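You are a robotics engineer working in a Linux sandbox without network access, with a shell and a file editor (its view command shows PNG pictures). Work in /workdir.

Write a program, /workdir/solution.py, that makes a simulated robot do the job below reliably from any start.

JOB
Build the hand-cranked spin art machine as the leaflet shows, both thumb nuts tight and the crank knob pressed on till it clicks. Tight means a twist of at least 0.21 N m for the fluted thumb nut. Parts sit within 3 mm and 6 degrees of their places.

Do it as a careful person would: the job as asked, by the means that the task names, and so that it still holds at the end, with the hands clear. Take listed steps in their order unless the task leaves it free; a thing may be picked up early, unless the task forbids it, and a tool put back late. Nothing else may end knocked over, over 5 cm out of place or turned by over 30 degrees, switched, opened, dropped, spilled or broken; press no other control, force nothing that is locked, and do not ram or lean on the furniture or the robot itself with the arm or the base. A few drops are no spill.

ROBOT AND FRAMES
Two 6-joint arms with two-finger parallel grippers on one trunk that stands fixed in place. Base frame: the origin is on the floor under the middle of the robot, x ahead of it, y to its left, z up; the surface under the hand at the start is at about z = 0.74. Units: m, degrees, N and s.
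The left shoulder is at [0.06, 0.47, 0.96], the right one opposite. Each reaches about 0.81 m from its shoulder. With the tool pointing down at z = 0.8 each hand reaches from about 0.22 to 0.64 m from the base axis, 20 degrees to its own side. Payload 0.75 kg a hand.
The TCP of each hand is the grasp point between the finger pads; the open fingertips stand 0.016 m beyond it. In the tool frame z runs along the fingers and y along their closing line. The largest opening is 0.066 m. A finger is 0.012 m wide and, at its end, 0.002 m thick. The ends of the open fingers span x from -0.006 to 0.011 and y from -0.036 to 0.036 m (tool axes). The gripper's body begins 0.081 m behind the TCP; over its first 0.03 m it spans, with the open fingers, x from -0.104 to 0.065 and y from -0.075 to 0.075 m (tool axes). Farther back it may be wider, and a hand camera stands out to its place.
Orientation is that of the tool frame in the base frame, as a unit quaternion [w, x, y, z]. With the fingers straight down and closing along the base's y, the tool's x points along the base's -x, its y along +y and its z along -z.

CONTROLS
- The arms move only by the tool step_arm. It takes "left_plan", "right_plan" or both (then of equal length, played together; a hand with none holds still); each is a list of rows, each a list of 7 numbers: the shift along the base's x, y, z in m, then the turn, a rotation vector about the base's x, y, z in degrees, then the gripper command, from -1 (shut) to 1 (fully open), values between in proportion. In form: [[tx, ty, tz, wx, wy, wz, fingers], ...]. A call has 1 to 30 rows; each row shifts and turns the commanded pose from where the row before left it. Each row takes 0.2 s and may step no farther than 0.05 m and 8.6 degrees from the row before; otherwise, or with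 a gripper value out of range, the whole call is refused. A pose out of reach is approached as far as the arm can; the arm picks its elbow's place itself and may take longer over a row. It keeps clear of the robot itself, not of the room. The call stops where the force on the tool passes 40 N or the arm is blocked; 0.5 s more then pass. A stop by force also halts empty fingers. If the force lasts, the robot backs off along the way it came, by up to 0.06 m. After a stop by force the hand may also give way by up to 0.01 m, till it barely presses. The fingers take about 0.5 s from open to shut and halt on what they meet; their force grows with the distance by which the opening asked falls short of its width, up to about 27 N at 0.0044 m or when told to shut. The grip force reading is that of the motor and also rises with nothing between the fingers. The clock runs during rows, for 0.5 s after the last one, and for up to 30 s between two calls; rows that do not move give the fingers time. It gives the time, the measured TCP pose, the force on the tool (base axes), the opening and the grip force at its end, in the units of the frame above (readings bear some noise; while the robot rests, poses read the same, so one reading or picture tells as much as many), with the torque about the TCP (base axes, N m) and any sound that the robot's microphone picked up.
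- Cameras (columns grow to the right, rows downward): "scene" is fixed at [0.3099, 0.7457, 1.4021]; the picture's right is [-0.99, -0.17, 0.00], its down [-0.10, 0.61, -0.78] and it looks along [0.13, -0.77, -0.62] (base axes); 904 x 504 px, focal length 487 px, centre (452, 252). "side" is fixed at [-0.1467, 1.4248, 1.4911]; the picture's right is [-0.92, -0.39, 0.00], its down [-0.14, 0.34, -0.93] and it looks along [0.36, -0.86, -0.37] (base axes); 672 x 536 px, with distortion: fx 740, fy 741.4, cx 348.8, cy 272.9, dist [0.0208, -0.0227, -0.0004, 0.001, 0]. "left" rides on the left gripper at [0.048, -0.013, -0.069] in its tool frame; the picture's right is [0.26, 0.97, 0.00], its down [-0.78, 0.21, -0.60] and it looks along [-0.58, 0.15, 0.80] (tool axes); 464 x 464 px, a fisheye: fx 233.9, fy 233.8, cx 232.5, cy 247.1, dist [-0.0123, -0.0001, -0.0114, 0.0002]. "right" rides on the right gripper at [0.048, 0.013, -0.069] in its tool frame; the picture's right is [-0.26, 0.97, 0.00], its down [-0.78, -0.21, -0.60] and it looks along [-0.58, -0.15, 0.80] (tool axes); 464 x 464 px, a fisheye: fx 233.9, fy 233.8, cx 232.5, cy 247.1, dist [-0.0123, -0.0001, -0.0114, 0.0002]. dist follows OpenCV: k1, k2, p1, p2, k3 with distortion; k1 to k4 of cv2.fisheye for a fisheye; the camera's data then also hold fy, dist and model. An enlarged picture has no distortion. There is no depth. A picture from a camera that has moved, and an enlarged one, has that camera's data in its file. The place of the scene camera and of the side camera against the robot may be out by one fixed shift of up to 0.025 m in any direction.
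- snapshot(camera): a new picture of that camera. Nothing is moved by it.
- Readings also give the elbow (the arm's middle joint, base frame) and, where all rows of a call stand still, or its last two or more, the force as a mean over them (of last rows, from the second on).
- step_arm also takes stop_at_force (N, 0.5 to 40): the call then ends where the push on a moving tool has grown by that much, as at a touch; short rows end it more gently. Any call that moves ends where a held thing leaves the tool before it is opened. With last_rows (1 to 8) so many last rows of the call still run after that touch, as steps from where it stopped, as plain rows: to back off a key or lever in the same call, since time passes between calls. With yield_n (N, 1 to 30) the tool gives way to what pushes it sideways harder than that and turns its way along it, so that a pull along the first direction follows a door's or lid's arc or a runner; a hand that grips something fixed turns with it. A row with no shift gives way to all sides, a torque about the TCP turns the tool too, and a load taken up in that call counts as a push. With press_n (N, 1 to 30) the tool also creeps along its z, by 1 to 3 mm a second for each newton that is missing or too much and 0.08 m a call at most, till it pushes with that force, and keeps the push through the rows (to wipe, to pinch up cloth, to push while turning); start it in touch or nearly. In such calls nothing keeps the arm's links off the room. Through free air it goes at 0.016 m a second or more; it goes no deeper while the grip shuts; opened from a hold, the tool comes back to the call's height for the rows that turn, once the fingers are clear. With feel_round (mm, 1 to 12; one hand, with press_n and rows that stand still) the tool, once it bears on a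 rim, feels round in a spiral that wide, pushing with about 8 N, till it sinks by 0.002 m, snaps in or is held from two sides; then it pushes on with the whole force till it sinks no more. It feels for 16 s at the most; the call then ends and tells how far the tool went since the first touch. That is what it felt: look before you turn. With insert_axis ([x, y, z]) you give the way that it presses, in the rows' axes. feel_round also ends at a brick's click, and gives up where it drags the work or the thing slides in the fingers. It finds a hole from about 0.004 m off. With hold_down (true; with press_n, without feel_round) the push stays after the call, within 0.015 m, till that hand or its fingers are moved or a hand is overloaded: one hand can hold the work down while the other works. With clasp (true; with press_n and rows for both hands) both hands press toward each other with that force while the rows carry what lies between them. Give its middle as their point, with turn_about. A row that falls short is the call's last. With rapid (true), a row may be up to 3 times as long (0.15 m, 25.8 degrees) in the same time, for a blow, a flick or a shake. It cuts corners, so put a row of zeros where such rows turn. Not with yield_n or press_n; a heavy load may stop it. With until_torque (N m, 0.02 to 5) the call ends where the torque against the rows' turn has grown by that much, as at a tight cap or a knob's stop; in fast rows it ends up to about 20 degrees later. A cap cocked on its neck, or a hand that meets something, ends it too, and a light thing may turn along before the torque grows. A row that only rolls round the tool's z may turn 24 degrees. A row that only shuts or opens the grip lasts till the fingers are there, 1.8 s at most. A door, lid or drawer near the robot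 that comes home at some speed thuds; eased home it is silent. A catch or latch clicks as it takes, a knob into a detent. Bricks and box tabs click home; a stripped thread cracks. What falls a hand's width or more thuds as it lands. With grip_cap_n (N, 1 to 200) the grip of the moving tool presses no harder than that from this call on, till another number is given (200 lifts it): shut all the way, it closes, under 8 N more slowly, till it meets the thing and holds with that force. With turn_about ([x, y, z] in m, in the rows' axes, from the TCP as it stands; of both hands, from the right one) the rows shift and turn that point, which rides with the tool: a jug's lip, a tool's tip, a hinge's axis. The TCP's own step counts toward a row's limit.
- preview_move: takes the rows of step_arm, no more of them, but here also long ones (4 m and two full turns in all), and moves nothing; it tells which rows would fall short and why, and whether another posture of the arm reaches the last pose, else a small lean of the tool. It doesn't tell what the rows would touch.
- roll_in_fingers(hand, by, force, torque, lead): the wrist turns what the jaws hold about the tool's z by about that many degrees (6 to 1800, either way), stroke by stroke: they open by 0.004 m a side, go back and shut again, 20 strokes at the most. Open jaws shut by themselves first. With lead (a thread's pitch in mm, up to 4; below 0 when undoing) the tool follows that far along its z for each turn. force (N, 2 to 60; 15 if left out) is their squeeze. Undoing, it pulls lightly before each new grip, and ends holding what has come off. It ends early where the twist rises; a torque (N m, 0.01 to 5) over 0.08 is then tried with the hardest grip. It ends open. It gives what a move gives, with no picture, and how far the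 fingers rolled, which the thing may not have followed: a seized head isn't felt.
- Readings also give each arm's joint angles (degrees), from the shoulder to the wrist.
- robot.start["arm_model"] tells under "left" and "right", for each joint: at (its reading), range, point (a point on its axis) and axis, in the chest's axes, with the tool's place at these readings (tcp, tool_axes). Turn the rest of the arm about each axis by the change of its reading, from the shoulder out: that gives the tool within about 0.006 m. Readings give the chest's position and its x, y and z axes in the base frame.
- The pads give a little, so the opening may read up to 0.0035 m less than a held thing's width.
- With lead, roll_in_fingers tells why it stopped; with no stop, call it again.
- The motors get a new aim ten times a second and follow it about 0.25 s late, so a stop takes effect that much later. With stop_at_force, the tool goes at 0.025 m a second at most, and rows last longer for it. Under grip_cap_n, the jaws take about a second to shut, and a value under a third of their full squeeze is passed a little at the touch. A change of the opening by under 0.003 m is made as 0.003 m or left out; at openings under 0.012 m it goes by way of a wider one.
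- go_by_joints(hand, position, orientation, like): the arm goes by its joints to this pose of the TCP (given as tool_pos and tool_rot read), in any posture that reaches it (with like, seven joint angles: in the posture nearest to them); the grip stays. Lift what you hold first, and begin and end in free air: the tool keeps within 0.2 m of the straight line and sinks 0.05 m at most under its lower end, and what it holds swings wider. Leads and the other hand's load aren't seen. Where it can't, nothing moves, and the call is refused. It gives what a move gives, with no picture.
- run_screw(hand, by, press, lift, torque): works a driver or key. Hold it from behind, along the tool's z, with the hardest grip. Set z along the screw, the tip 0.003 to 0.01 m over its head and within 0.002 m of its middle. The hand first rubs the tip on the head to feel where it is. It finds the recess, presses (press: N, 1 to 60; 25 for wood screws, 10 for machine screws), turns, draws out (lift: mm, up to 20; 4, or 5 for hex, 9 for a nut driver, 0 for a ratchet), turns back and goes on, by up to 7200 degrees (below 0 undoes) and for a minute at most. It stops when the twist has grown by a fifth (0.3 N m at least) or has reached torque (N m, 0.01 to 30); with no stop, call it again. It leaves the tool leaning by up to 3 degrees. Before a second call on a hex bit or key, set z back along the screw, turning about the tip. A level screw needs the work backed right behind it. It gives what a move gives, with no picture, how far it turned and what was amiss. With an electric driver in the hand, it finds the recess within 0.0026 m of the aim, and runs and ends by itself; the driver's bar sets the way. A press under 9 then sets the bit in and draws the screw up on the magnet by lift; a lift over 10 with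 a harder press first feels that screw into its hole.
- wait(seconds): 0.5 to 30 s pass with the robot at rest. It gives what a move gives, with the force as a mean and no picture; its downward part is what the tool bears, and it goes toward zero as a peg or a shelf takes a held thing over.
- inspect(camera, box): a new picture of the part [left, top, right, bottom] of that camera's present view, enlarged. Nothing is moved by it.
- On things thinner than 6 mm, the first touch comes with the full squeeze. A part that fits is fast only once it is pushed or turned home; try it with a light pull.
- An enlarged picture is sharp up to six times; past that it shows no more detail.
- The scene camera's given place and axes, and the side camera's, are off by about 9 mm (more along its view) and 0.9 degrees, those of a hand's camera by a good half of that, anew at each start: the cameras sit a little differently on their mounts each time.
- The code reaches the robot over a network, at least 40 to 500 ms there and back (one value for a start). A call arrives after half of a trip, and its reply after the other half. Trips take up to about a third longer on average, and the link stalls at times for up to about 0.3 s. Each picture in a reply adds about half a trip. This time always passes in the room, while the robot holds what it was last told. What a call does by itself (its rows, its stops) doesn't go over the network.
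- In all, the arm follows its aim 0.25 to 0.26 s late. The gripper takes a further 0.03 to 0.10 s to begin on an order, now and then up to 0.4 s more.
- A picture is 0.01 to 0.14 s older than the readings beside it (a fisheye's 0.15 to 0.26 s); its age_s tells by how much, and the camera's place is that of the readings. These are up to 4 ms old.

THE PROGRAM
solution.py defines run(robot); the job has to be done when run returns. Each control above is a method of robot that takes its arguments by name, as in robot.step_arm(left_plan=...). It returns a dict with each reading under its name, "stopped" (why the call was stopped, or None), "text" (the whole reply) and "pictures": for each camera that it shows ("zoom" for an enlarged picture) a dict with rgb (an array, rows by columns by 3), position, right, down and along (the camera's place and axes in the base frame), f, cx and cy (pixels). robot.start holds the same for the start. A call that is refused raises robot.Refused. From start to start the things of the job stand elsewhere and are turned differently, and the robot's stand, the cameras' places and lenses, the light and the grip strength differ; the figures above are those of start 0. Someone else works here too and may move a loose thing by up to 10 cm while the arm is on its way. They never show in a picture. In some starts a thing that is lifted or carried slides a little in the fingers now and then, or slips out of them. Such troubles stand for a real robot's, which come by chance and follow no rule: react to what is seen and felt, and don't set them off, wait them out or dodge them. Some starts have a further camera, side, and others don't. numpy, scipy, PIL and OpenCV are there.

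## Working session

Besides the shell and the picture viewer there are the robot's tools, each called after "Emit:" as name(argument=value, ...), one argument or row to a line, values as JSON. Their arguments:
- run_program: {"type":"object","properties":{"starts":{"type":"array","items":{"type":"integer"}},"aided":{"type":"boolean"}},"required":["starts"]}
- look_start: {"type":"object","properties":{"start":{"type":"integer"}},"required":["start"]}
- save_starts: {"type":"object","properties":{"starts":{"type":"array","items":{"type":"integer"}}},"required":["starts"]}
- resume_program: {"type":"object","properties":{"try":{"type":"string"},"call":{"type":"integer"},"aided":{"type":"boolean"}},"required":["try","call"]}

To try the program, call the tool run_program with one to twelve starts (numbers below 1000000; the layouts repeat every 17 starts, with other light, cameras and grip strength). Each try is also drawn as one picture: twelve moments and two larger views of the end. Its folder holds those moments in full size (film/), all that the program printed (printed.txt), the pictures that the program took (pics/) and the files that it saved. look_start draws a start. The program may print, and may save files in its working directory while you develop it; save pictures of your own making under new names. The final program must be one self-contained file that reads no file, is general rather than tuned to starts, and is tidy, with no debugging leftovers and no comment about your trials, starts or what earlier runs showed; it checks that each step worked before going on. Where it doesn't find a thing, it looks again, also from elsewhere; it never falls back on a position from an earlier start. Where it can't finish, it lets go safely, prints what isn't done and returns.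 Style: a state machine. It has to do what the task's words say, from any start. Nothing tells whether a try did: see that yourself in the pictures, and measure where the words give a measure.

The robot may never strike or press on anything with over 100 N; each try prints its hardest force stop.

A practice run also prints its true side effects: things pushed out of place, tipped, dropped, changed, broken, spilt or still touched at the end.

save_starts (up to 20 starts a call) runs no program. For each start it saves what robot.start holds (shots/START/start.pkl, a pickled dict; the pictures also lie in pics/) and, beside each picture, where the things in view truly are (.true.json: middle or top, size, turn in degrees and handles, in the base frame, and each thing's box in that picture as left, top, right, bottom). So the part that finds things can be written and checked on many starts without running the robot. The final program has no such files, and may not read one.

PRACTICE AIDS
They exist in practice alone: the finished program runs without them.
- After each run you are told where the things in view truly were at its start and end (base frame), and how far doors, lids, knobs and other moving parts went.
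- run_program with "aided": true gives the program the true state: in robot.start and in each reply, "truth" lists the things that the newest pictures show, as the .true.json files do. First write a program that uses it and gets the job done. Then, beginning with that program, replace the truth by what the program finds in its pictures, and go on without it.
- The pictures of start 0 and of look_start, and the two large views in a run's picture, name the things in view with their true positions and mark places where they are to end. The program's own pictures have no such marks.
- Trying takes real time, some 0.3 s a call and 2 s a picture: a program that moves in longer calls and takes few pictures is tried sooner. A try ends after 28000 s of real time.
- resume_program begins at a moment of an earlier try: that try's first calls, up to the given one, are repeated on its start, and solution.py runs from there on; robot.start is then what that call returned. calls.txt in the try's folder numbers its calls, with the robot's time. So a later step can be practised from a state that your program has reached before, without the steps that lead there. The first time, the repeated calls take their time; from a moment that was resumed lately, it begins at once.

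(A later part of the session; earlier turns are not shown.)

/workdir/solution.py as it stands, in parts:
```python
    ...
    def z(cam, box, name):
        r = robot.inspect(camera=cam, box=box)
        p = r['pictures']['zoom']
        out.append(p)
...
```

Emit:
run_program(
  starts=[0],
)

```text
start 0: the program ran to its end; ended at 11 s after 22 calls; force stops 0; side effects: none; picture: runs/004_start0/film.png
truly, at the start (base frame, m): spin art base middle [0.499, -0.095, 0.777], turned -95.0 degrees; brass bush middle [0.304, -0.029, 0.744], turned -99.0 degrees; brass bush middle [0.347, 0.095, 0.744], turned -156.0 degrees; brass bush middle [0.321, -0.102, 0.744], turned -44.0 degrees; crank gear middle [0.696, -0.365, 0.767], turned -102.0 degrees; double gear middle [0.432, -0.588, 0.755], turned 72.0 degrees; spindle gear middle [0.662, -0.522, 0.775], turned 147.0 degrees; spacer pillar middle [0.287, 0.232, 0.76], turned 5.0 degrees; spacer pillar middle [0.362, -0.018, 0.76], turned -44.0 degrees; bridge bar middle [0.652, -0.085, 0.75], turned -88.0 degrees; spin paint bottle middle [0.371, -0.211, 0.784], turned -78.0 degrees; spin paint bottle middle [0.568, -0.453, 0.784], turned -5.0 degrees; splash bowl middle [0.404, 0.225, 0.766], turned -90.0 degrees; canvas cradle middle [0.451, -0.35, 0.752], turned -1.0 degrees; mini canvas middle [0.468, -0.45, 0.748], turned -168.0 degrees; guard ring middle [0.635, 0.327, 0.748], turned -168.0 degrees
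truly, at the end (base frame, m): spin art base middle [0.499, -0.095, 0.777], turned -95.0 degrees; brass bush middle [0.304, -0.029, 0.744], turned -99.0 degrees; brass bush middle [0.347, 0.095, 0.744], turned -156.0 degrees; brass bush middle [0.321, -0.102, 0.744], turned -44.0 degrees; crank gear middle [0.696, -0.365, 0.767], turned -102.0 degrees; double gear middle [0.432, -0.588, 0.755], turned 72.0 degrees; spindle gear middle [0.662, -0.522, 0.775], turned 147.0 degrees; spacer pillar middle [0.287, 0.232, 0.76], turned 5.0 degrees; spacer pillar middle [0.362, -0.018, 0.76], turned -44.0 degrees; bridge bar middle [0.652, -0.085, 0.75], turned -88.0 degrees; spin paint bottle middle [0.371, -0.211, 0.784], turned -78.0 degrees; spin paint bottle middle [0.568, -0.453, 0.784], turned -5.0 degrees; splash bowl middle [0.404, 0.225, 0.766], turned -90.0 degrees; canvas cradle middle [0.451, -0.35, 0.752], turned -1.0 degrees; mini canvas middle [0.468, -0.45, 0.748], turned -168.0 degrees; guard ring middle [0.635, 0.327, 0.748], turned -168.0 degrees
t: 2.7
left_tool_pos: [0.3342, 0.3148, 1.0507]
left_tool_rot: [-0.009, 0.002, 1.0, 0.004]
left_force: [9.1, -5.9, 4.9]
left_moment: [0.21, 0.19, 0.01]
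left_opening: 0.066
left_grip_force: 0.0
left_joint angles: [29.5, -7.6, 0.0, 100.4, 0.1, 88.4, 29.2]
left_elbow: [0.0771, 0.46, 1.2651]
right_tool_pos: [0.5492, -0.0826, 0.967]
right_tool_rot: [0.247, -0.007, 0.969, -0.005]
right_force: [-13.9, -13.3, -3.3]
right_moment: [-0.05, 0.21, -0.07]
right_opening: 0.066
right_grip_force: 0.0
right_joint angles: [44.6, 44.7, 0.0, 43.2, -20.9, 72.3, 46.7]
right_elbow: [0.2401, -0.2919, 1.1311]
left joints allow a turn about the tool's z of: [200.0, -140.0]
right joints allow a turn about the tool's z of: [120.0, -220.0]
chest position: [-0.0, 0.0002, 0.96]
chest axes: [[1.0, 0.0, 0.0], [0.0, 1.0, 0.0], [0.0, 0.0, 1.0]]
taken dict_keys(['stopped', 'text', 'taken', 'pictures'])
```

```bash
cd /workdir; mkdir -p dev; cat > dev/leaf.py <<'E'
import pickle, numpy as np, cv2
Z=pickle.load(open('runs/004_start0/z.pkl','rb'))
f=1300; W,H=2000,1700
out=np.zeros((H,W,3),np.uint8)
cx,cy=650,1100
for p in Z:
    s=f/p['f']
    M=np.array([[s,0,cx-s*p['cx']],[0,s,cy-s*p['cy']]])
    w=cv2.warpAffine(p['rgb'],M,(W,H)); m=cv2.warpAffine(np.ones(p['rgb'].shape[:2],np.uint8),M,(W,H),flags=cv2.INTER_NEAREST)
    m=cv2.erode(m,np.ones((5,5)))
    out[m>0]=w[m>0]
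print([p['f'] for p in Z])
cv2.imwrite('dev/leaf.png',out[::-1,::-1,::-1])
E
python3 dev/leaf.py
```

```text
[1142.6, 1458.0, 1582.8, 1549.6, 1295.4, 1598.3, 1730.9, 1727.3, 1281.2, 1589.0, 1730.9, 1719.9, 1123.7, 1427.2, 1558.5, 1520.6, 876.7, 1084.7, 1234.5, 1192.9]
```

View /workdir/dev/leaf.png

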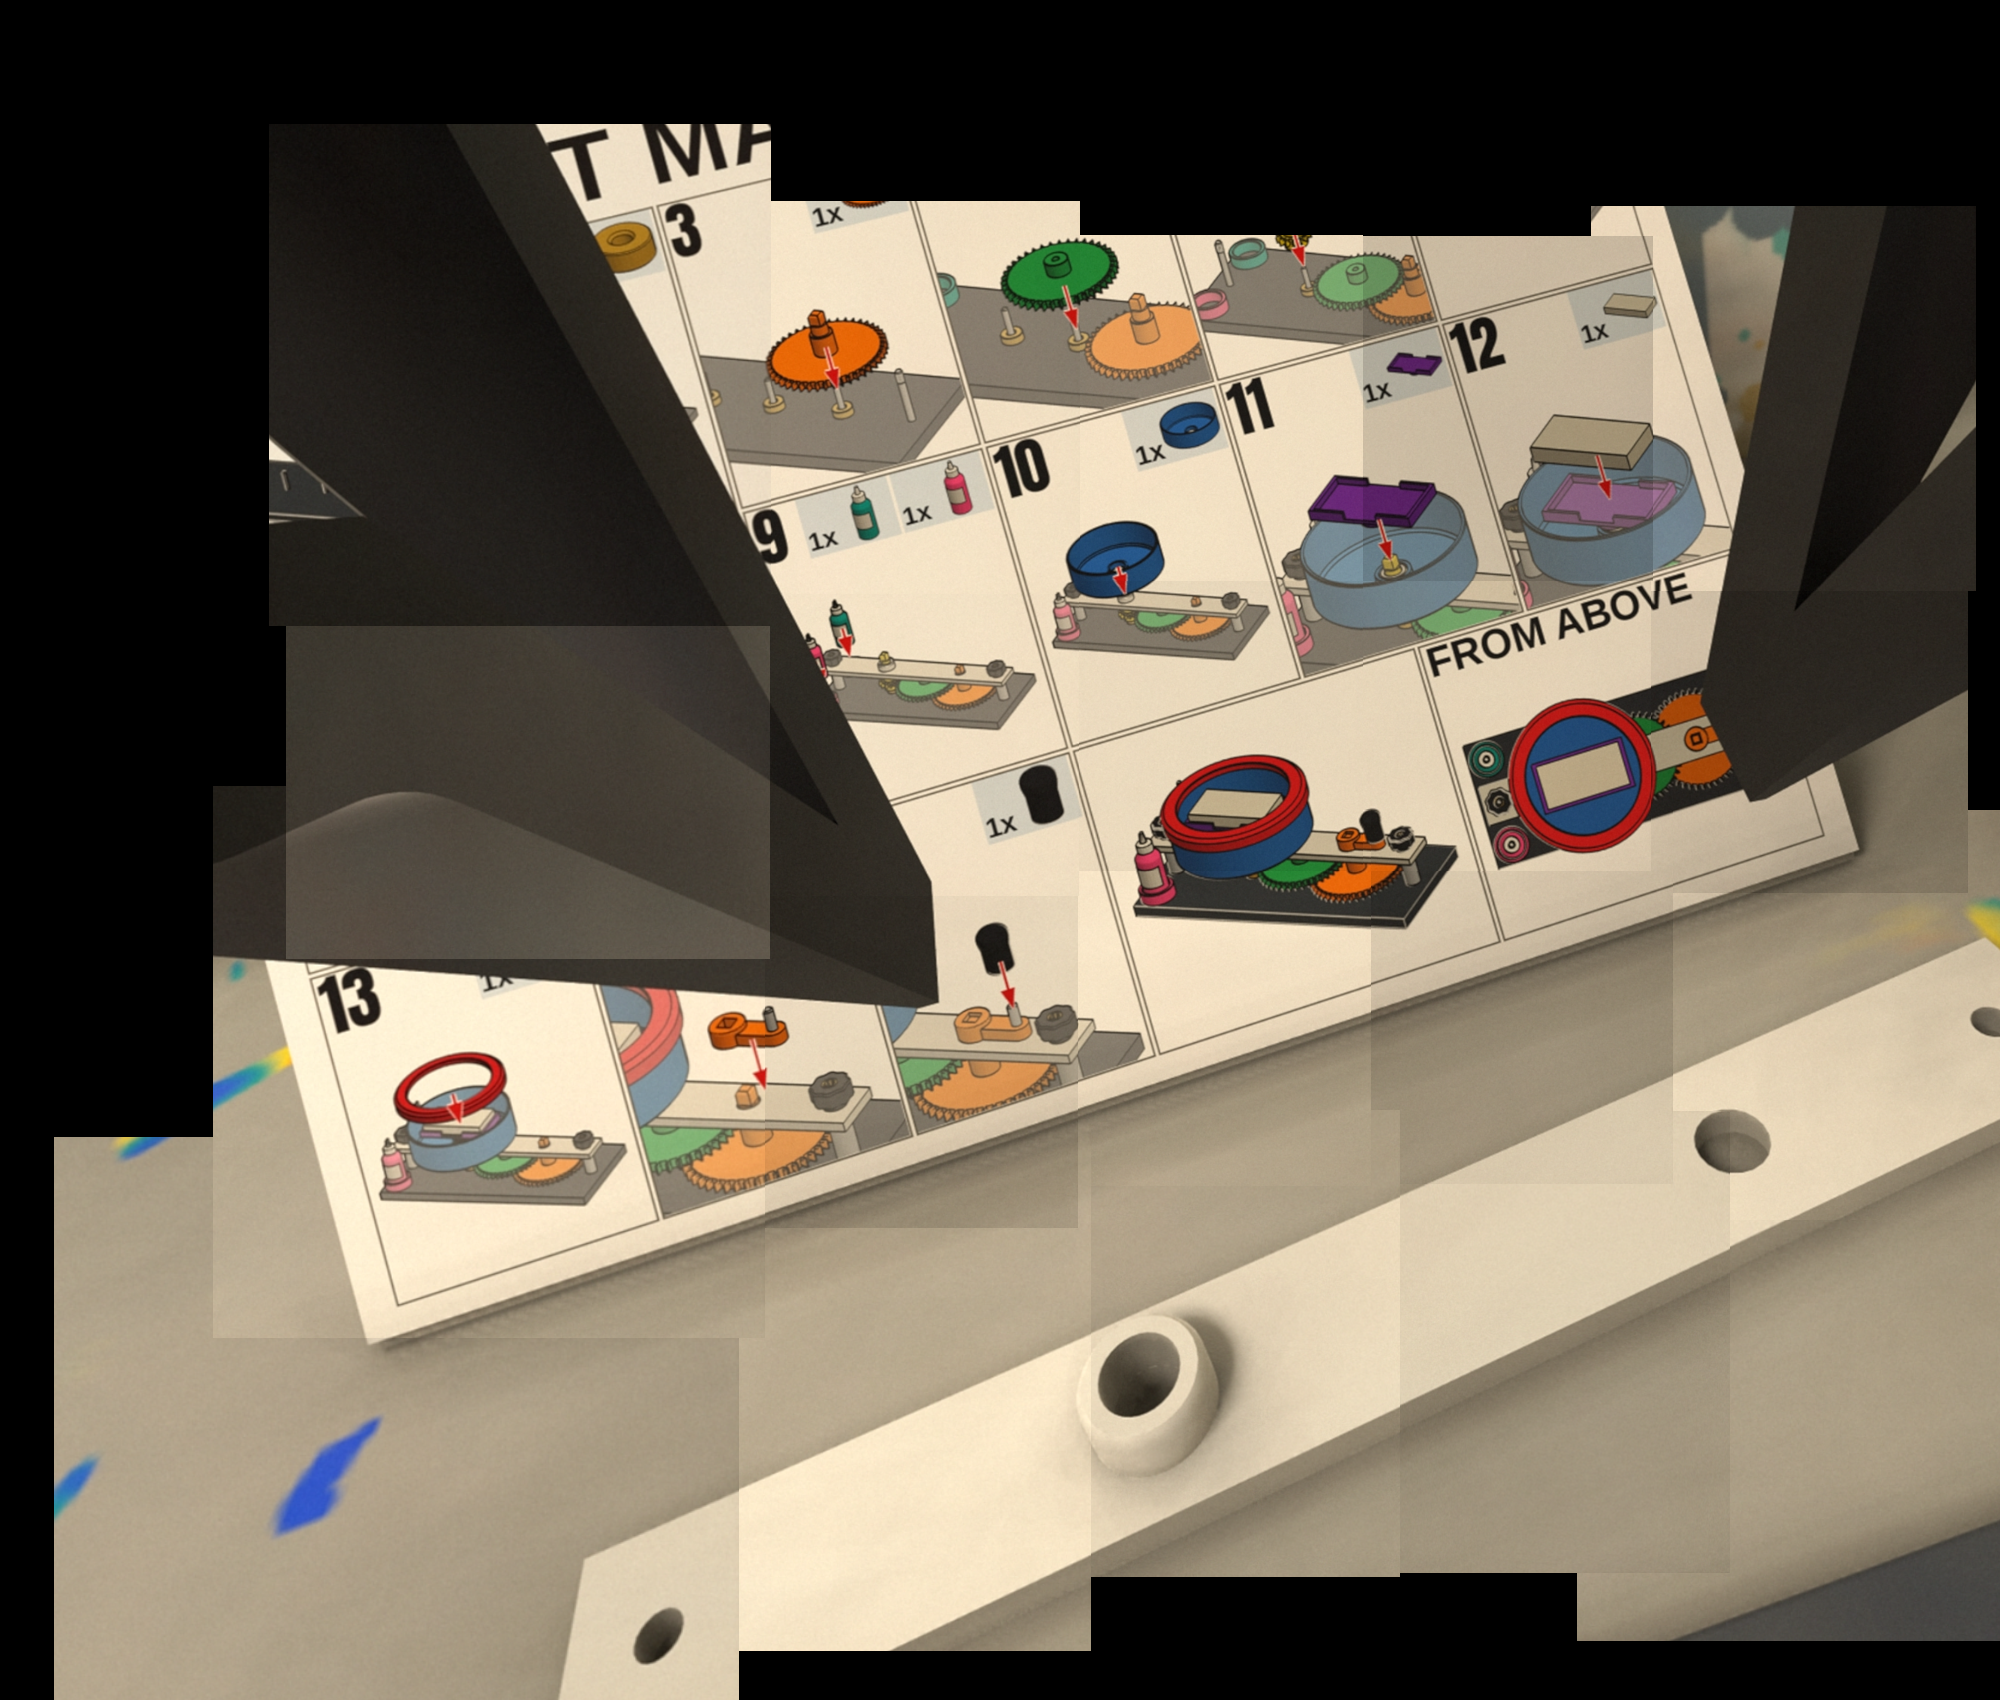

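```bash
cd /workdir; python3 - <<'E'
import cv2, numpy as np, pickle
ims=[]
for s in range(1,17):
    st=pickle.load(open(f'shots/{s}/start.pkl','rb'))
    p=st['pictures']['scene']
    print(s, p['position'], p['along'], p['f'], p['rgb'].shape, 'dist' in p, list(st['pictures']), st['pictures']['left']['f'], st['pictures']['left']['rgb'].shape, st['chest position'], st['arm_model']['left']['point'][1])
    ims.append(cv2.resize(p['rgb'][40:504,100:680,::-1],(500,400),interpolation=cv2.INTER_AREA))
cv2.imwrite('dev/m.png',np.vstack([np.hstack(ims[i*4:i*4+4]) for i in range(4)]))
E
```

```text
1 [1.0583 0.1469 1.6278] [-0.6317 -0.1207 -0.7657] 666.0 (504, 904, 3) False ['scene', 'right', 'left', 'side'] 233.9 (464, 464, 3) [0.0002, 0.0, 0.9598] [0.06, 0.47, 0.0]
2 [-0.1048 -0.4762  1.7246] [ 0.376   0.3594 -0.8541] 568.5 (504, 904, 3) False ['scene', 'right', 'left', 'side'] 233.9 (464, 464, 3) [0.0001, -0.0, 0.96] [0.06, 0.47, 0.0]
3 [ 1.0976 -0.0153  1.6782] [-0.5977 -0.0364 -0.8009] 604.4 (504, 904, 3) False ['scene', 'right', 'left', 'side'] 233.9 (464, 464, 3) [0.0, -0.0001, 0.96] [0.06, 0.47, 0.0]
4 [1.0436 0.1585 1.5695] [-0.6136 -0.2376 -0.7531] 628.3 (504, 904, 3) False ['scene', 'right', 'left', 'side'] 233.9 (464, 464, 3) [-0.0001, 0.0001, 0.96] [0.06, 0.47, 0.0]
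5 [0.2838 0.8284 1.3887] [ 0.2035 -0.7689 -0.6061] 496.2 (504, 904, 3) False ['scene', 'right', 'left', 'side'] 233.9 (464, 464, 3) [0.0, -0.0, 0.9601] [0.06, 0.47, 0.0]
6 [0.9019 0.648  1.4311] [-0.4917 -0.592  -0.6386] 556.9 (504, 904, 3) False ['scene', 'right', 'left', 'side'] 233.9 (464, 464, 3) [0.0001, -0.0001, 0.9601] [0.06, 0.47, 0.0]
7 [0.7926 0.7515 1.4468] [-0.4553 -0.6016 -0.6563] 579.9 (504, 904, 3) False ['scene', 'right', 'left', 'side'] 233.9 (464, 464, 3) [-0.0, 0.0001, 0.9599] [0.06, 0.47, 0.0]
8 [1.02   0.0047 1.7053] [-0.5938 -0.1167 -0.7961] 692.4 (504, 904, 3) False ['scene', 'right', 'left', 'side'] 233.9 (464, 464, 3) [-0.0001, -0.0001, 0.9599] [0.06, 0.47, 0.0]
9 [ 0.9388 -0.5864  1.5725] [-0.5325  0.4526 -0.7153] 531.0 (504, 904, 3) False ['scene', 'right', 'left', 'side'] 233.9 (464, 464, 3) [0.0001, -0.0001, 0.96] [0.06, 0.47, 0.0]
10 [0.1204 1.0678 1.5779] [ 0.1665 -0.8004 -0.5759] 682.9 (504, 904, 3) False ['scene', 'right', 'left', 'side'] 233.9 (464, 464, 3) [-0.0001, -0.0001, 0.9599] [0.06, 0.47, 0.0]
11 [ 1.0262 -0.0198  1.6755] [-0.6372  0.0168 -0.7705] 692.4 (504, 904, 3) False ['scene', 'right', 'left', 'side'] 233.9 (464, 464, 3) [-0.0002, 0.0, 0.9598] [0.06, 0.47, 0.0]
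12 [0.956  0.8941 1.6793] [-0.4348 -0.6323 -0.6412] 692.4 (504, 904, 3) False ['scene', 'right', 'left', 'side'] 233.9 (464, 464, 3) [-0.0001, 0.0002, 0.9599] [0.06, 0.47, 0.0]
13 [1.0292 0.0101 1.6746] [-0.6024 -0.0173 -0.798 ] 613.9 (504, 904, 3) False ['scene', 'right', 'left', 'side'] 233.9 (464, 464, 3) [-0.0, 0.0, 0.9597] [0.06, 0.47, 0.0]
14 [1.0541 0.1695 1.6697] [-0.5559 -0.2351 -0.7973] 601.3 (504, 904, 3) False ['scene', 'right', 'left', 'side'] 233.9 (464, 464, 3) [0.0001, 0.0002, 0.9598] [0.06, 0.47, 0.0]
15 [0.9709 0.6224 1.4025] [-0.559  -0.5544 -0.6166] 574.0 (504, 904, 3) False ['scene', 'right', 'left', 'side'] 233.9 (464, 464, 3) [-0.0, 0.0002, 0.9597] [0.06, 0.47, 0.0]
16 [0.9692 0.4706 1.5501] [-0.5295 -0.3819 -0.7574] 556.7 (504, 904, 3) False ['scene', 'right', 'left', 'side'] 233.9 (464, 464, 3) [0.0001, -0.0001, 0.96] [0.06, 0.47, 0.0]
```

View /workdir/dev/m.png

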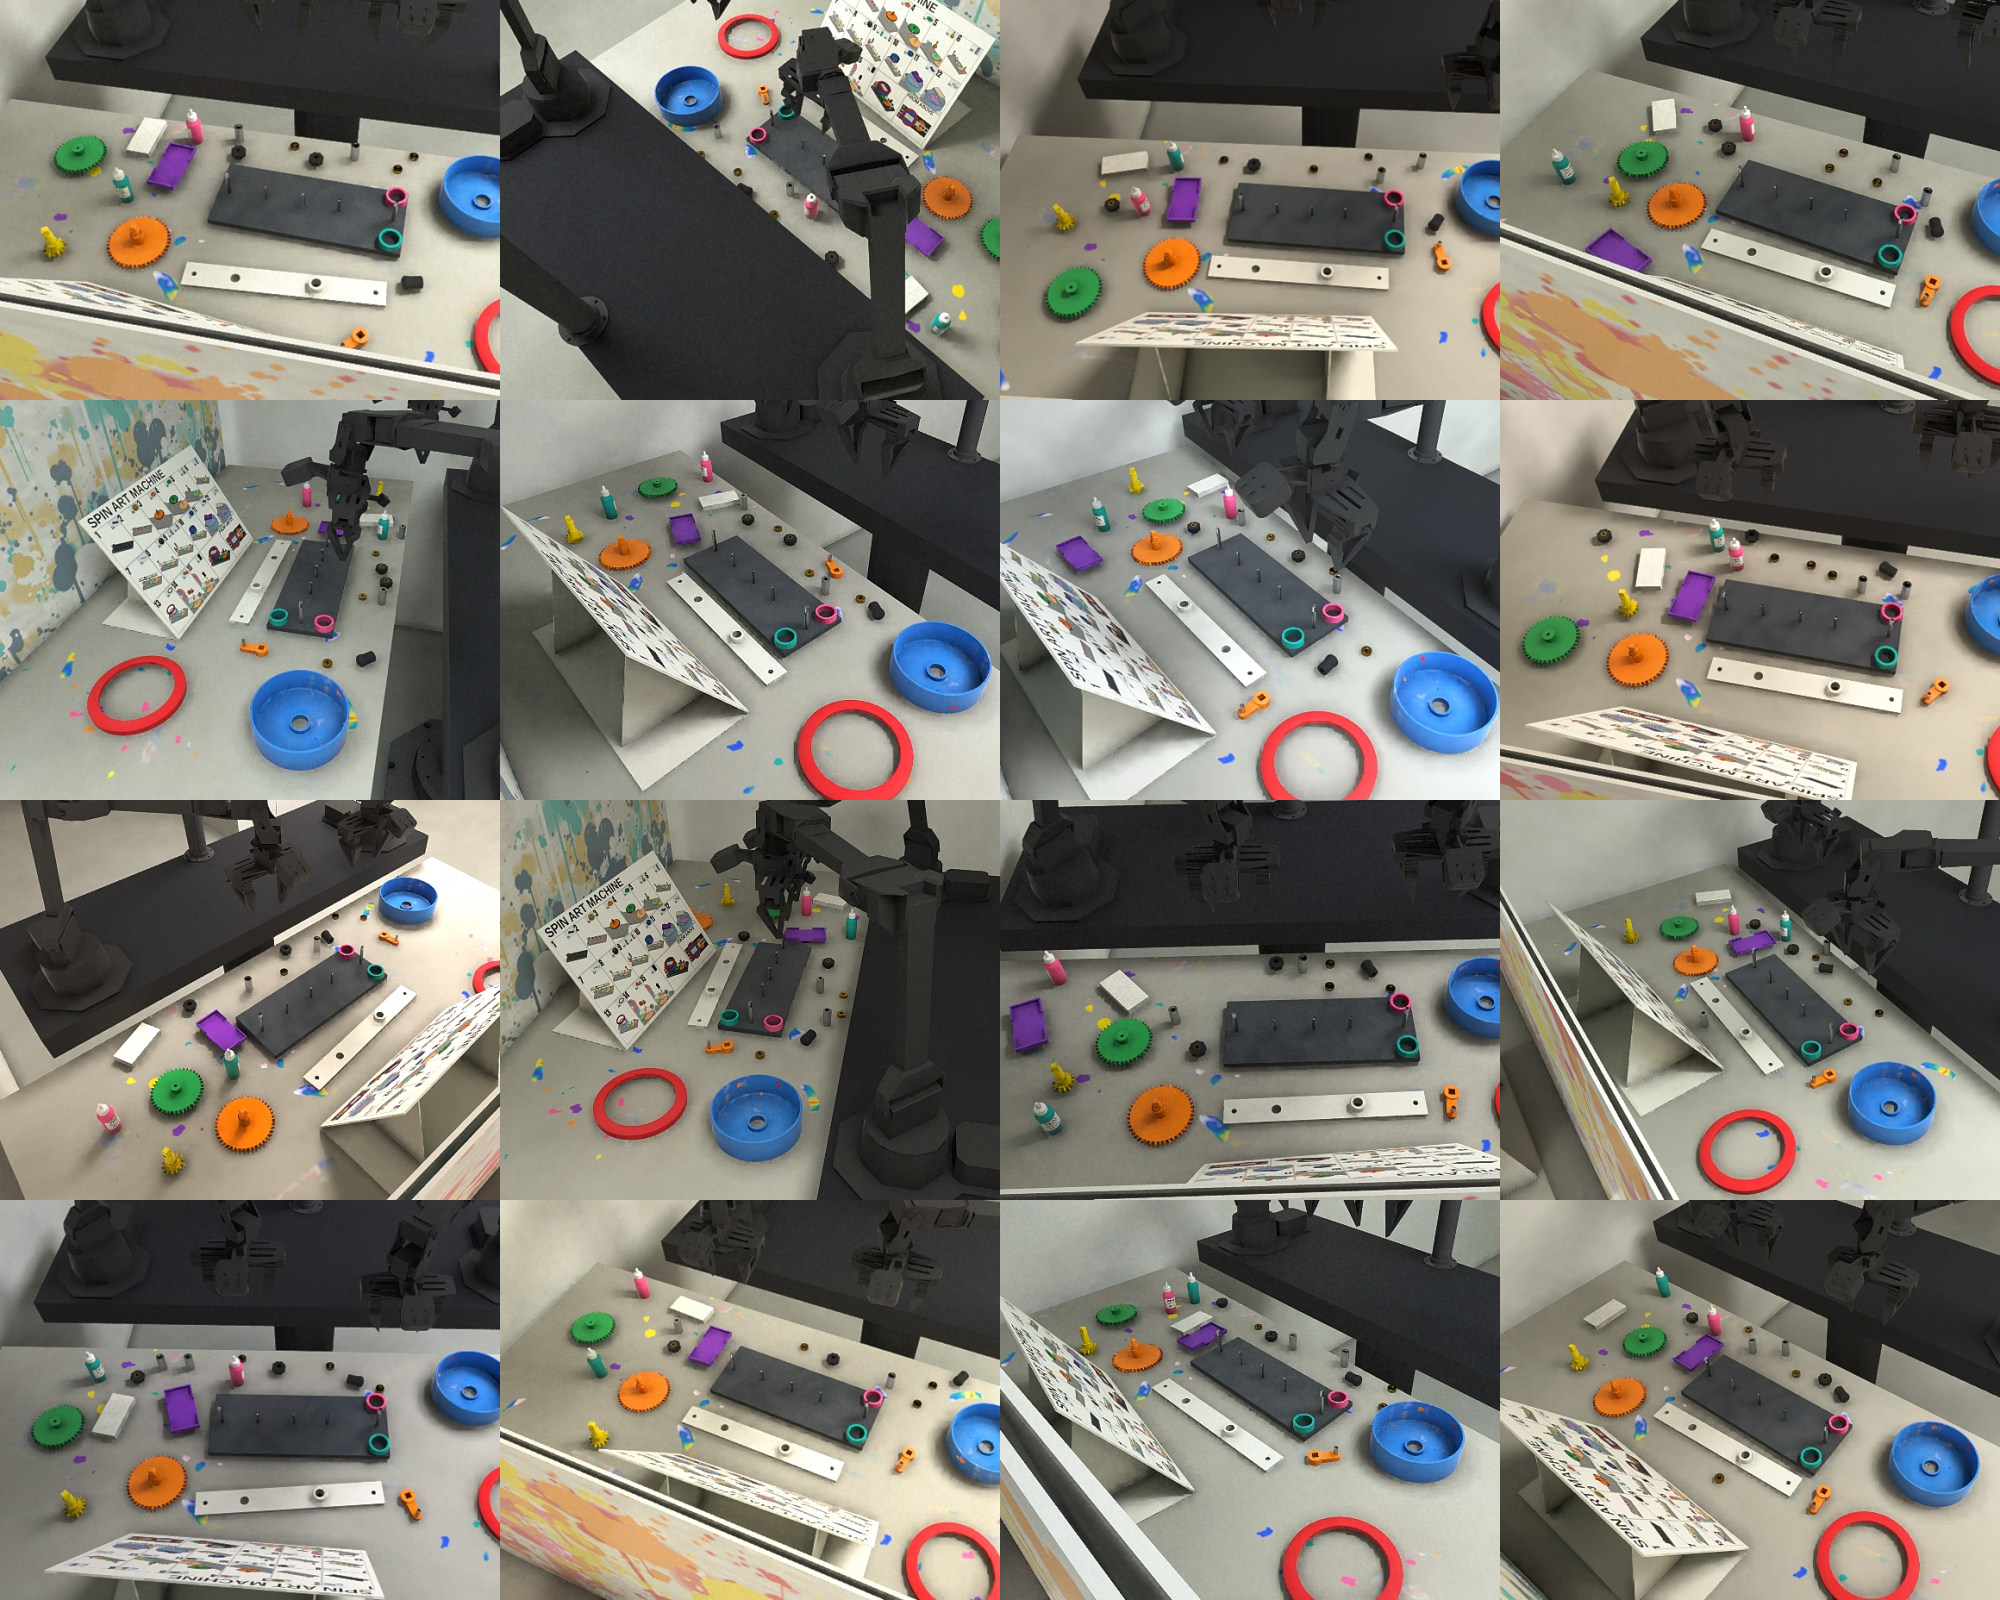

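```bash
cd /workdir
cat > solution.py <<'E'
import numpy as np, pickle, os, time
from scipy.spatial.transform import Rotation as Rot
def run(robot):
    log=[]
    print(os.getcwd(), os.cpu_count())
    t0=time.time()
    def step(rows, snap=False, **k):
        r=robot.step_arm(right_plan=[list(map(float,x)) for x in rows], **k)
        p=robot.snapshot(camera='right')['pictures']['right'] if snap else None
        log.append((rows,r,p))
        return r
    p0=np.array(robot.start['right_tool_pos'])
    d=(np.array([0.47,-0.12,0.85])-p0)/12
    step([[*d,0,0,0,1]]*12,True)
    for ax in range(3):
        for sg,n in ((1,8),(-1,16),(1,8)):
            for i in range(n):
                v=np.zeros(7); v[ax]=sg*0.001; v[6]=1
                step([v],True)
    print(time.time()-t0); t0=time.time()
    for ax in range(3,6):
        for sg,n in ((1,6),(-1,12),(1,6)):
            for i in range(n):
                v=np.zeros(7); v[ax]=sg*0.5; v[6]=1
                step([v])
    print(time.time()-t0)
    pickle.dump(log,open('log.pkl','wb'))
E
```

```text
(no output)
```

Emit:
run_program(
  starts=[0],
  aided=true,
)

```text
start 0: the program ran to its end; ended at 199 s after 266 calls; force stops 0; side effects: none; picture: runs/005_start0/film.png
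truly, at the start (base frame, m): spin art base middle [0.499, -0.095, 0.777], turned -95.0 degrees; brass bush middle [0.304, -0.029, 0.744], turned -99.0 degrees; brass bush middle [0.347, 0.095, 0.744], turned -156.0 degrees; brass bush middle [0.321, -0.102, 0.744], turned -44.0 degrees; crank gear middle [0.696, -0.365, 0.767], turned -102.0 degrees; double gear middle [0.432, -0.588, 0.755], turned 72.0 degrees; spindle gear middle [0.662, -0.522, 0.775], turned 147.0 degrees; spacer pillar middle [0.287, 0.232, 0.76], turned 5.0 degrees; spacer pillar middle [0.362, -0.018, 0.76], turned -44.0 degrees; bridge bar middle [0.652, -0.085, 0.75], turned -88.0 degrees; spin paint bottle middle [0.371, -0.211, 0.784], turned -78.0 degrees; spin paint bottle middle [0.568, -0.453, 0.784], turned -5.0 degrees; splash bowl middle [0.404, 0.225, 0.766], turned -90.0 degrees; canvas cradle middle [0.451, -0.35, 0.752], turned -1.0 degrees; mini canvas middle [0.468, -0.45, 0.748], turned -168.0 degrees; guard ring middle [0.635, 0.327, 0.748], turned -168.0 degrees
truly, at the end (base frame, m): spin art base middle [0.499, -0.095, 0.777], turned -95.0 degrees; brass bush middle [0.304, -0.029, 0.744], turned -99.0 degrees; brass bush middle [0.347, 0.095, 0.744], turned -156.0 degrees; brass bush middle [0.321, -0.102, 0.744], turned -44.0 degrees; crank gear middle [0.696, -0.365, 0.767], turned -102.0 degrees; double gear middle [0.432, -0.588, 0.755], turned 72.0 degrees; spindle gear middle [0.662, -0.522, 0.775], turned 147.0 degrees; spacer pillar middle [0.287, 0.232, 0.76], turned 5.0 degrees; spacer pillar middle [0.362, -0.018, 0.76], turned -44.0 degrees; bridge bar middle [0.652, -0.085, 0.75], turned -88.0 degrees; spin paint bottle middle [0.371, -0.211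, 0.784], turned -78.0 degrees; spin paint bottle middle [0.568, -0.453, 0.784], turned -5.0 degrees; splash bowl middle [0.404, 0.225, 0.766], turned -90.0 degrees; canvas cradle middle [0.451, -0.35, 0.752], turned -1.0 degrees; mini canvas middle [0.468, -0.45, 0.748], turned -168.0 degrees; guard ring middle [0.635, 0.327, 0.748], turned -168.0 degrees
/workdir/runs/005_start0 2
137.6487307548523
47.529496908187866
```

```bash
cd /workdir; python3 -c "import matplotlib; print(matplotlib.__version__)"; pip list 2>/dev/null | head -40; python3 - <<'E'
import pickle, numpy as np
from scipy.spatial.transform import Rotation as Rot
np.set_printoptions(precision=1,suppress=True,linewidth=200)
L=pickle.load(open('runs/005_start0/log.pkl','rb'))
c=np.zeros(6)
for i,(rows,r,p) in enumerate(L):
    if i: c+=np.sum(rows,0)[:6]
    q=r['right_tool_rot']; R=Rot.from_quat([*q[1:],q[0]])*Rot.from_quat([-0.003,1,-0.005,-0.004]).inv()
    if i%3==0 or i<10: print(i,c[:3]*1000,c[3:],(np.array(r['right_tool_pos'])-[0.47,-0.12,0.85])*1000,np.degrees(R.as_rotvec()),r['right_joint angles'],r['right_force'])
E
```

```text
0 [0. 0. 0.] [0. 0. 0.] [-4.5 -3.9 -0.9] [-0.3  0.2 -0.1] [40.5, 43.6, 0.0, 63.3, -0.2, 74.2, 40.3] [-10.8, -9.6, 1.5]
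1 [1. 0. 0.] [0. 0. 0.] [-3.2 -3.2 -0.3] [-0.1 -0.   0. ] [40.5, 43.7, 0.0, 63.0, -0.2, 74.2, 40.2] [-11.2, -10.1, 0.6]
2 [2. 0. 0.] [0. 0. 0.] [-1.5 -2.5 -0.5] [ 0.  -0.1  0. ] [40.5, 44.0, 0.0, 62.6, -0.2, 74.2, 40.1] [-13.1, -10.5, -0.4]
3 [3. 0. 0.] [0. 0. 0.] [-1.3 -2.5 -0.4] [ 0.  -0.1  0. ] [40.4, 44.0, 0.0, 62.5, -0.2, 74.2, 40.1] [-11.4, -10.3, 0.4]
4 [4. 0. 0.] [0. 0. 0.] [ 0.3 -2.9 -1.4] [ 0.  -0.1  0. ] [40.3, 44.3, 0.0, 62.1, -0.2, 74.3, 40.0] [-13.3, -10.8, 0.6]
5 [5. 0. 0.] [0. 0. 0.] [ 0.8 -3.2 -1.4] [ 0.  -0.1  0. ] [40.2, 44.4, 0.0, 62.0, -0.2, 74.4, 39.9] [-13.8, -11.2, -0.9]
6 [6. 0. 0.] [0. 0. 0.] [ 1.6 -2.9 -2. ] [0. 0. 0.] [40.2, 44.6, 0.0, 61.7, -0.2, 74.5, 39.9] [-13.7, -10.7, 0.5]
7 [7. 0. 0.] [0. 0. 0.] [ 3.2 -2.2 -1.4] [ 0.  -0.1  0. ] [40.1, 44.9, 0.0, 61.0, -0.1, 74.9, 39.8] [-13.7, -11.6, -0.6]
8 [8. 0. 0.] [0. 0. 0.] [ 4.  -2.7 -1.4] [ 0.  -0.1  0. ] [40.1, 45.0, 0.0, 60.8, -0.1, 74.9, 39.7] [-13.3, -10.3, 0.2]
9 [7. 0. 0.] [0. 0. 0.] [ 4.  -2.7 -1.4] [ 0.  -0.1  0. ] [40.1, 45.0, 0.0, 60.8, -0.1, 74.9, 39.7] [-0.4, 0.5, 2.1]
12 [4. 0. 0.] [0. 0. 0.] [ 2.5 -3.9 -4.1] [-0.2  0.2 -0. ] [40.0, 45.0, 0.0, 61.4, -0.1, 74.7, 39.7] [7.5, 5.5, 1.5]
15 [1. 0. 0.] [0. 0. 0.] [-0.3 -5.  -8.3] [-0.5  0.6 -0. ] [40.1, 44.9, 0.0, 62.3, -0.1, 74.3, 39.8] [11.3, 9.9, -1.2]
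18 [-2.  0.  0.] [0. 0. 0.] [ -4.2  -5.7 -12.4] [-0.7  0.8 -0. ] [40.4, 44.8, 0.0, 63.4, -0.1, 73.7, 40.0] [14.1, 11.7, -3.0]
21 [-5.  0.  0.] [0. 0. 0.] [ -7.6  -5.7 -13.7] [-0.8  1.  -0. ] [40.6, 44.5, 0.0, 64.3, -0.1, 73.3, 40.2] [15.9, 13.2, -2.6]
24 [-8.  0.  0.] [0. 0. 0.] [-10.   -5.3 -13.2] [-0.8  0.9 -0. ] [40.8, 44.0, 0.0, 65.0, -0.1, 73.0, 40.5] [15.2, 13.0, -3.0]
27 [-5.  0.  0.] [0. 0. 0.] [-10.2  -5.1 -12.5] [-0.7  0.9 -0. ] [40.8, 43.9, 0.0, 65.0, -0.1, 73.0, 40.5] [0.9, 0.5, -4.7]
30 [-2.  0.  0.] [0. 0. 0.] [-7.  -3.5 -7.5] [-0.5  0.6 -0. ] [40.7, 43.9, 0.0, 64.1, -0.1, 73.4, 40.4] [-6.0, -4.5, -3.5]
33 [0. 1. 0.] [0. 0. 0.] [-4.5 -2.2 -4. ] [-0.1  0.2 -0. ] [40.6, 43.9, 0.0, 63.4, -0.1, 73.7, 40.3] [-10.3, -9.0, -1.8]
36 [0. 4. 0.] [0. 0. 0.] [-2.6 -0.9 -0.8] [ 0.1  0.  -0. ] [40.6, 44.0, 0.0, 62.5, -0.1, 74.2, 40.3] [-12.8, -11.1, 0.2]
39 [0. 7. 0.] [0. 0. 0.] [-2.6  2.  -0.8] [-0.   0.1 -0. ] [40.9, 44.5, 0.0, 61.6, -0.1, 74.6, 40.5] [-13.0, -11.6, 0.8]
42 [0. 6. 0.] [0. 0. 0.] [-1.9  2.9 -1.1] [ 0.1  0.1 -0. ] [40.9, 44.8, 0.0, 61.2, -0.1, 74.8, 40.6] [3.9, 2.9, 2.8]
45 [0. 3. 0.] [0. 0. 0.] [-3.5  1.2 -4.2] [-0.2  0.2 -0. ] [40.9, 44.8, 0.0, 61.9, -0.1, 74.5, 40.6] [7.7, 7.2, 1.9]
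48 [0. 0. 0.] [0. 0. 0.] [-3.5 -2.7 -8.1] [-0.5  0.6 -0. ] [40.5, 44.7, 0.0, 62.7, -0.1, 74.0, 40.2] [11.2, 10.2, -0.9]
51 [ 0. -3.  0.] [0. 0. 0.] [ -4.   -5.2 -10.4] [-0.6  0.8 -0. ] [40.4, 44.6, 0.0, 63.4, -0.1, 73.7, 40.1] [12.8, 11.4, -1.8]
54 [ 0. -6.  0.] [0. 0. 0.] [ -4.8  -9.7 -13.9] [-0.8  1.  -0. ] [40.1, 44.4, 0.0, 64.5, -0.1, 73.2, 39.8] [16.1, 13.4, -4.1]
57 [ 0. -7.  0.] [0. 0. 0.] [ -4.7 -11.  -12.9] [-0.7  0.9 -0. ] [39.9, 44.0, 0.0, 64.9, -0.1, 73.0, 39.6] [4.0, 4.3, -4.9]
60 [ 0. -4.  0.] [0. 0. 0.] [ -3.9 -10.4 -10.8] [-0.7  0.8 -0. ] [39.9, 44.0, 0.0, 64.6, -0.1, 73.2, 39.6] [-2.4, -2.2, -2.7]
63 [ 0. -1.  0.] [0. 0. 0.] [-2.6 -6.6 -6.2] [-0.2  0.5 -0. ] [40.2, 44.0, 0.0, 63.7, -0.1, 73.6, 39.8] [-7.9, -7.4, -2.7]
66 [0. 0. 2.] [0. 0. 0.] [-2.2 -5.5 -4. ] [-0.2  0.3 -0. ] [40.2, 44.0, 0.0, 63.2, -0.1, 73.9, 39.9] [-3.9, -4.4, -1.8]
69 [0. 0. 5.] [0. 0. 0.] [-2.3 -5.  -2.1] [-0.3  0.5 -0. ] [40.3, 44.0, 0.0, 62.8, -0.1, 74.4, 39.9] [-1.9, -1.2, -2.6]
72 [0. 0. 8.] [0. 0. 0.] [-3.2 -5.2 -1.3] [-0.5  0.7 -0. ] [40.3, 44.0, 0.0, 62.7, -0.1, 74.8, 40.0] [-4.2, -4.0, -2.7]
75 [0. 0. 5.] [0. 0. 0.] [-2.6 -4.6 -0.7] [-0.3  0.5 -0. ] [40.3, 43.9, 0.0, 62.7, -0.1, 74.7, 40.0] [4.6, 3.6, 0.4]
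78 [0. 0. 2.] [0. 0. 0.] [-1.9 -4.1 -1. ] [-0.1  0.2 -0. ] [40.3, 43.9, 0.0, 62.8, -0.1, 74.3, 40.0] [-0.1, 1.0, 0.9]
81 [ 0.  0. -1.] [0. 0. 0.] [-1.1 -3.3 -1.5] [ 0.2 -0.1 -0. ] [40.3, 43.9, 0.0, 62.8, -0.1, 73.9, 40.0] [5.1, 2.9, 3.1]
84 [ 0.  0. -4.] [0. 0. 0.] [-0.9 -2.7 -2.4] [ 0.2 -0.2  0. ] [40.3, 44.0, 0.0, 63.0, -0.1, 73.5, 40.0] [3.2, 1.7, 3.8]
87 [ 0.  0. -7.] [0. 0. 0.] [-1.3 -3.4 -5.3] [ 0.2 -0.2  0. ] [40.3, 44.0, 0.0, 63.4, -0.1, 73.0, 40.0] [3.5, 1.4, 3.9]
90 [ 0.  0. -6.] [0. 0. 0.] [-1.5 -3.4 -6.3] [ 0.2 -0.1 -0. ] [40.3, 44.1, 0.0, 63.5, -0.1, 72.9, 40.0] [-0.9, -1.4, 2.4]
93 [ 0.  0. -3.] [0. 0. 0.] [-2.5 -4.2 -6.7] [-0.   0.1 -0. ] [40.4, 44.1, 0.0, 63.5, -0.1, 73.3, 40.0] [-6.2, -6.1, -0.9]
96 [0. 0. 0.] [0. 0. 0.] [-3.2 -4.4 -6.3] [-0.2  0.3 -0. ] [40.4, 44.2, 0.0, 63.4, -0.1, 73.6, 40.0] [-6.3, -5.5, -1.3]
99 [0. 0. 0.] [1.5 0.  0. ] [-3.8 -3.  -8.4] [0.7 0.8 0.1] [40.2, 44.1, 0.0, 63.8, 0.9, 72.9, 39.5] [10.9, 8.3, 0.0]
102 [0. 0. 0.] [3. 0. 0.] [ -4.2  -3.2 -13.8] [2.2 1.  0.1] [39.7, 44.0, 0.0, 65.2, 2.4, 71.0, 38.4] [16.2, 13.0, -3.2]
105 [0. 0. 0.] [1.5 0.  0. ] [-4.2 -5.6 -9.2] [ 1.   1.  -0.2] [39.8, 43.8, 0.0, 64.7, 1.5, 72.4, 39.1] [-5.3, -3.7, -3.1]
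108 [0. 0. 0.] [0. 0. 0.] [-1.8 -4.1 -1.3] [ 0.1  0.3 -0.2] [40.2, 43.9, 0.0, 62.8, 0.2, 74.3, 40.0] [-11.9, -10.6, 0.2]
111 [0. 0. 0.] [-1.5  0.   0. ] [-2.8 -3.8 -1.5] [-1.3 -0.  -0.3] [40.8, 44.3, 0.0, 62.1, -1.1, 75.2, 41.0] [-12.5, -10.8, 0.7]
114 [0. 0. 0.] [-3.  0.  0.] [-3.1 -3.9 -0.9] [-2.7  0.1  0. ] [41.2, 45.1, 0.0, 60.7, -2.1, 76.9, 41.3] [-13.0, -10.9, -0.2]
117 [0. 0. 0.] [-1.5  0.   0. ] [-2.8 -2.1 -3.6] [-1.6  0.2  0. ] [40.9, 45.0, 0.0, 61.2, -1.2, 75.8, 40.9] [7.2, 6.6, 0.8]
120 [0. 0. 0.] [0. 0. 0.] [ -4.3  -3.  -10.3] [-0.8  0.8 -0. ] [40.6, 45.0, 0.0, 62.7, -0.3, 74.2, 40.4] [12.7, 11.3, -1.5]
123 [0. 0. 0.] [0.  1.5 0. ] [-3.7 -3.5 -4.7] [-0.5  1.6 -0. ] [40.2, 45.0, 0.0, 61.5, 0.6, 75.9, 39.7] [-10.3, -8.0, -0.8]
126 [0. 0. 0.] [0. 3. 0.] [-4.  -2.4 -0.6] [-0.   2.9  0.1] [40.0, 45.4, 0.0, 60.0, 1.7, 77.6, 39.1] [-13.6, -11.1, 0.0]
129 [0. 0. 0.] [0.  1.5 0. ] [-2.2 -4.5 -6.3] [-0.   2.3 -0. ] [39.8, 45.5, 0.0, 61.0, 1.4, 76.2, 39.1] [10.3, 8.5, 0.0]
132 [0. 0. 0.] [0. 0. 0.] [ -2.8  -5.2 -13. ] [-0.8  1.1 -0.1] [40.3, 45.4, 0.0, 62.4, 0.0, 74.4, 40.0] [16.3, 12.6, -3.7]
135 [0. 0. 0.] [ 0.  -1.5  0. ] [ -2.9  -5.7 -14.3] [-0.8 -0.1 -0.2] [40.5, 44.7, 0.0, 64.0, -0.8, 72.6, 40.6] [16.2, 13.2, -3.4]
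138 [0. 0. 0.] [ 0. -3.  0.] [ -3.5  -5.8 -13.7] [-0.8 -1.7 -0.1] [41.0, 43.5, 0.0, 66.1, -2.0, 70.4, 41.3] [15.8, 12.5, -4.4]
141 [0. 0. 0.] [ 0.  -1.5  0. ] [-4.6 -3.6 -6.7] [-0.2 -0.9 -0.1] [40.9, 43.3, 0.0, 65.0, -1.0, 71.8, 40.9] [-8.3, -4.9, -1.7]
144 [0. 0. 0.] [0. 0. 0.] [-4.1 -3.1 -1.1] [-0.  -0.  -0.1] [40.6, 43.6, 0.0, 63.4, -0.2, 73.8, 40.3] [-12.7, -11.1, 0.9]
147 [0. 0. 0.] [0.  0.  1.5] [-3.7 -2.7 -0.9] [0.  0.3 1. ] [40.5, 43.9, 0.0, 62.8, 0.0, 74.4, 39.0] [-9.8, -8.2, 0.6]
150 [0. 0. 0.] [0. 0. 3.] [-3.5 -2.7 -0.9] [0.  0.4 2.6] [40.5, 43.9, 0.0, 62.8, 0.0, 74.4, 37.6] [-9.0, -8.3, 0.8]
153 [0. 0. 0.] [0.  0.  1.5] [-3.4 -2.7 -0.9] [-0.1  0.4  1.9] [40.5, 43.9, 0.0, 62.7, 0.0, 74.4, 38.2] [-5.3, -4.4, 0.5]
156 [0. 0. 0.] [0. 0. 0.] [-3.  -2.1 -1.1] [0.1 0.2 0.3] [40.5, 43.9, 0.0, 62.7, 0.1, 74.2, 39.7] [2.7, 2.3, 2.8]
159 [0. 0. 0.] [ 0.   0.  -1.5] [-3.  -2.4 -1.5] [-0.   0.2 -1.4] [40.5, 44.0, 0.0, 62.8, 0.1, 74.2, 41.4] [-4.4, -4.2, 1.4]
162 [0. 0. 0.] [ 0.  0. -3.] [-2.9 -2.4 -1.6] [-0.   0.2 -2.8] [40.5, 44.0, 0.0, 62.8, 0.0, 74.2, 42.8] [-4.4, -3.4, -0.1]
165 [0. 0. 0.] [ 0.   0.  -1.5] [-3.1 -2.6 -1.9] [-0.   0.2 -1.5] [40.5, 44.0, 0.0, 62.8, 0.0, 74.2, 41.6] [-5.3, -4.0, 0.2]
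168 [0. 0. 0.] [0. 0. 0.] [-3.  -2.8 -2.1] [-0.   0.2 -0.5] [40.5, 44.0, 0.0, 62.8, 0.0, 74.2, 40.5] [1.9, 2.3, 1.9]Traceback (most recent call last):
  File "<string>", line 1, in <module>
    import matplotlib; print(matplotlib.__version__)
    ^^^^^^^^^^^^^^^^^
ModuleNotFoundError: No module named 'matplotlib'
```

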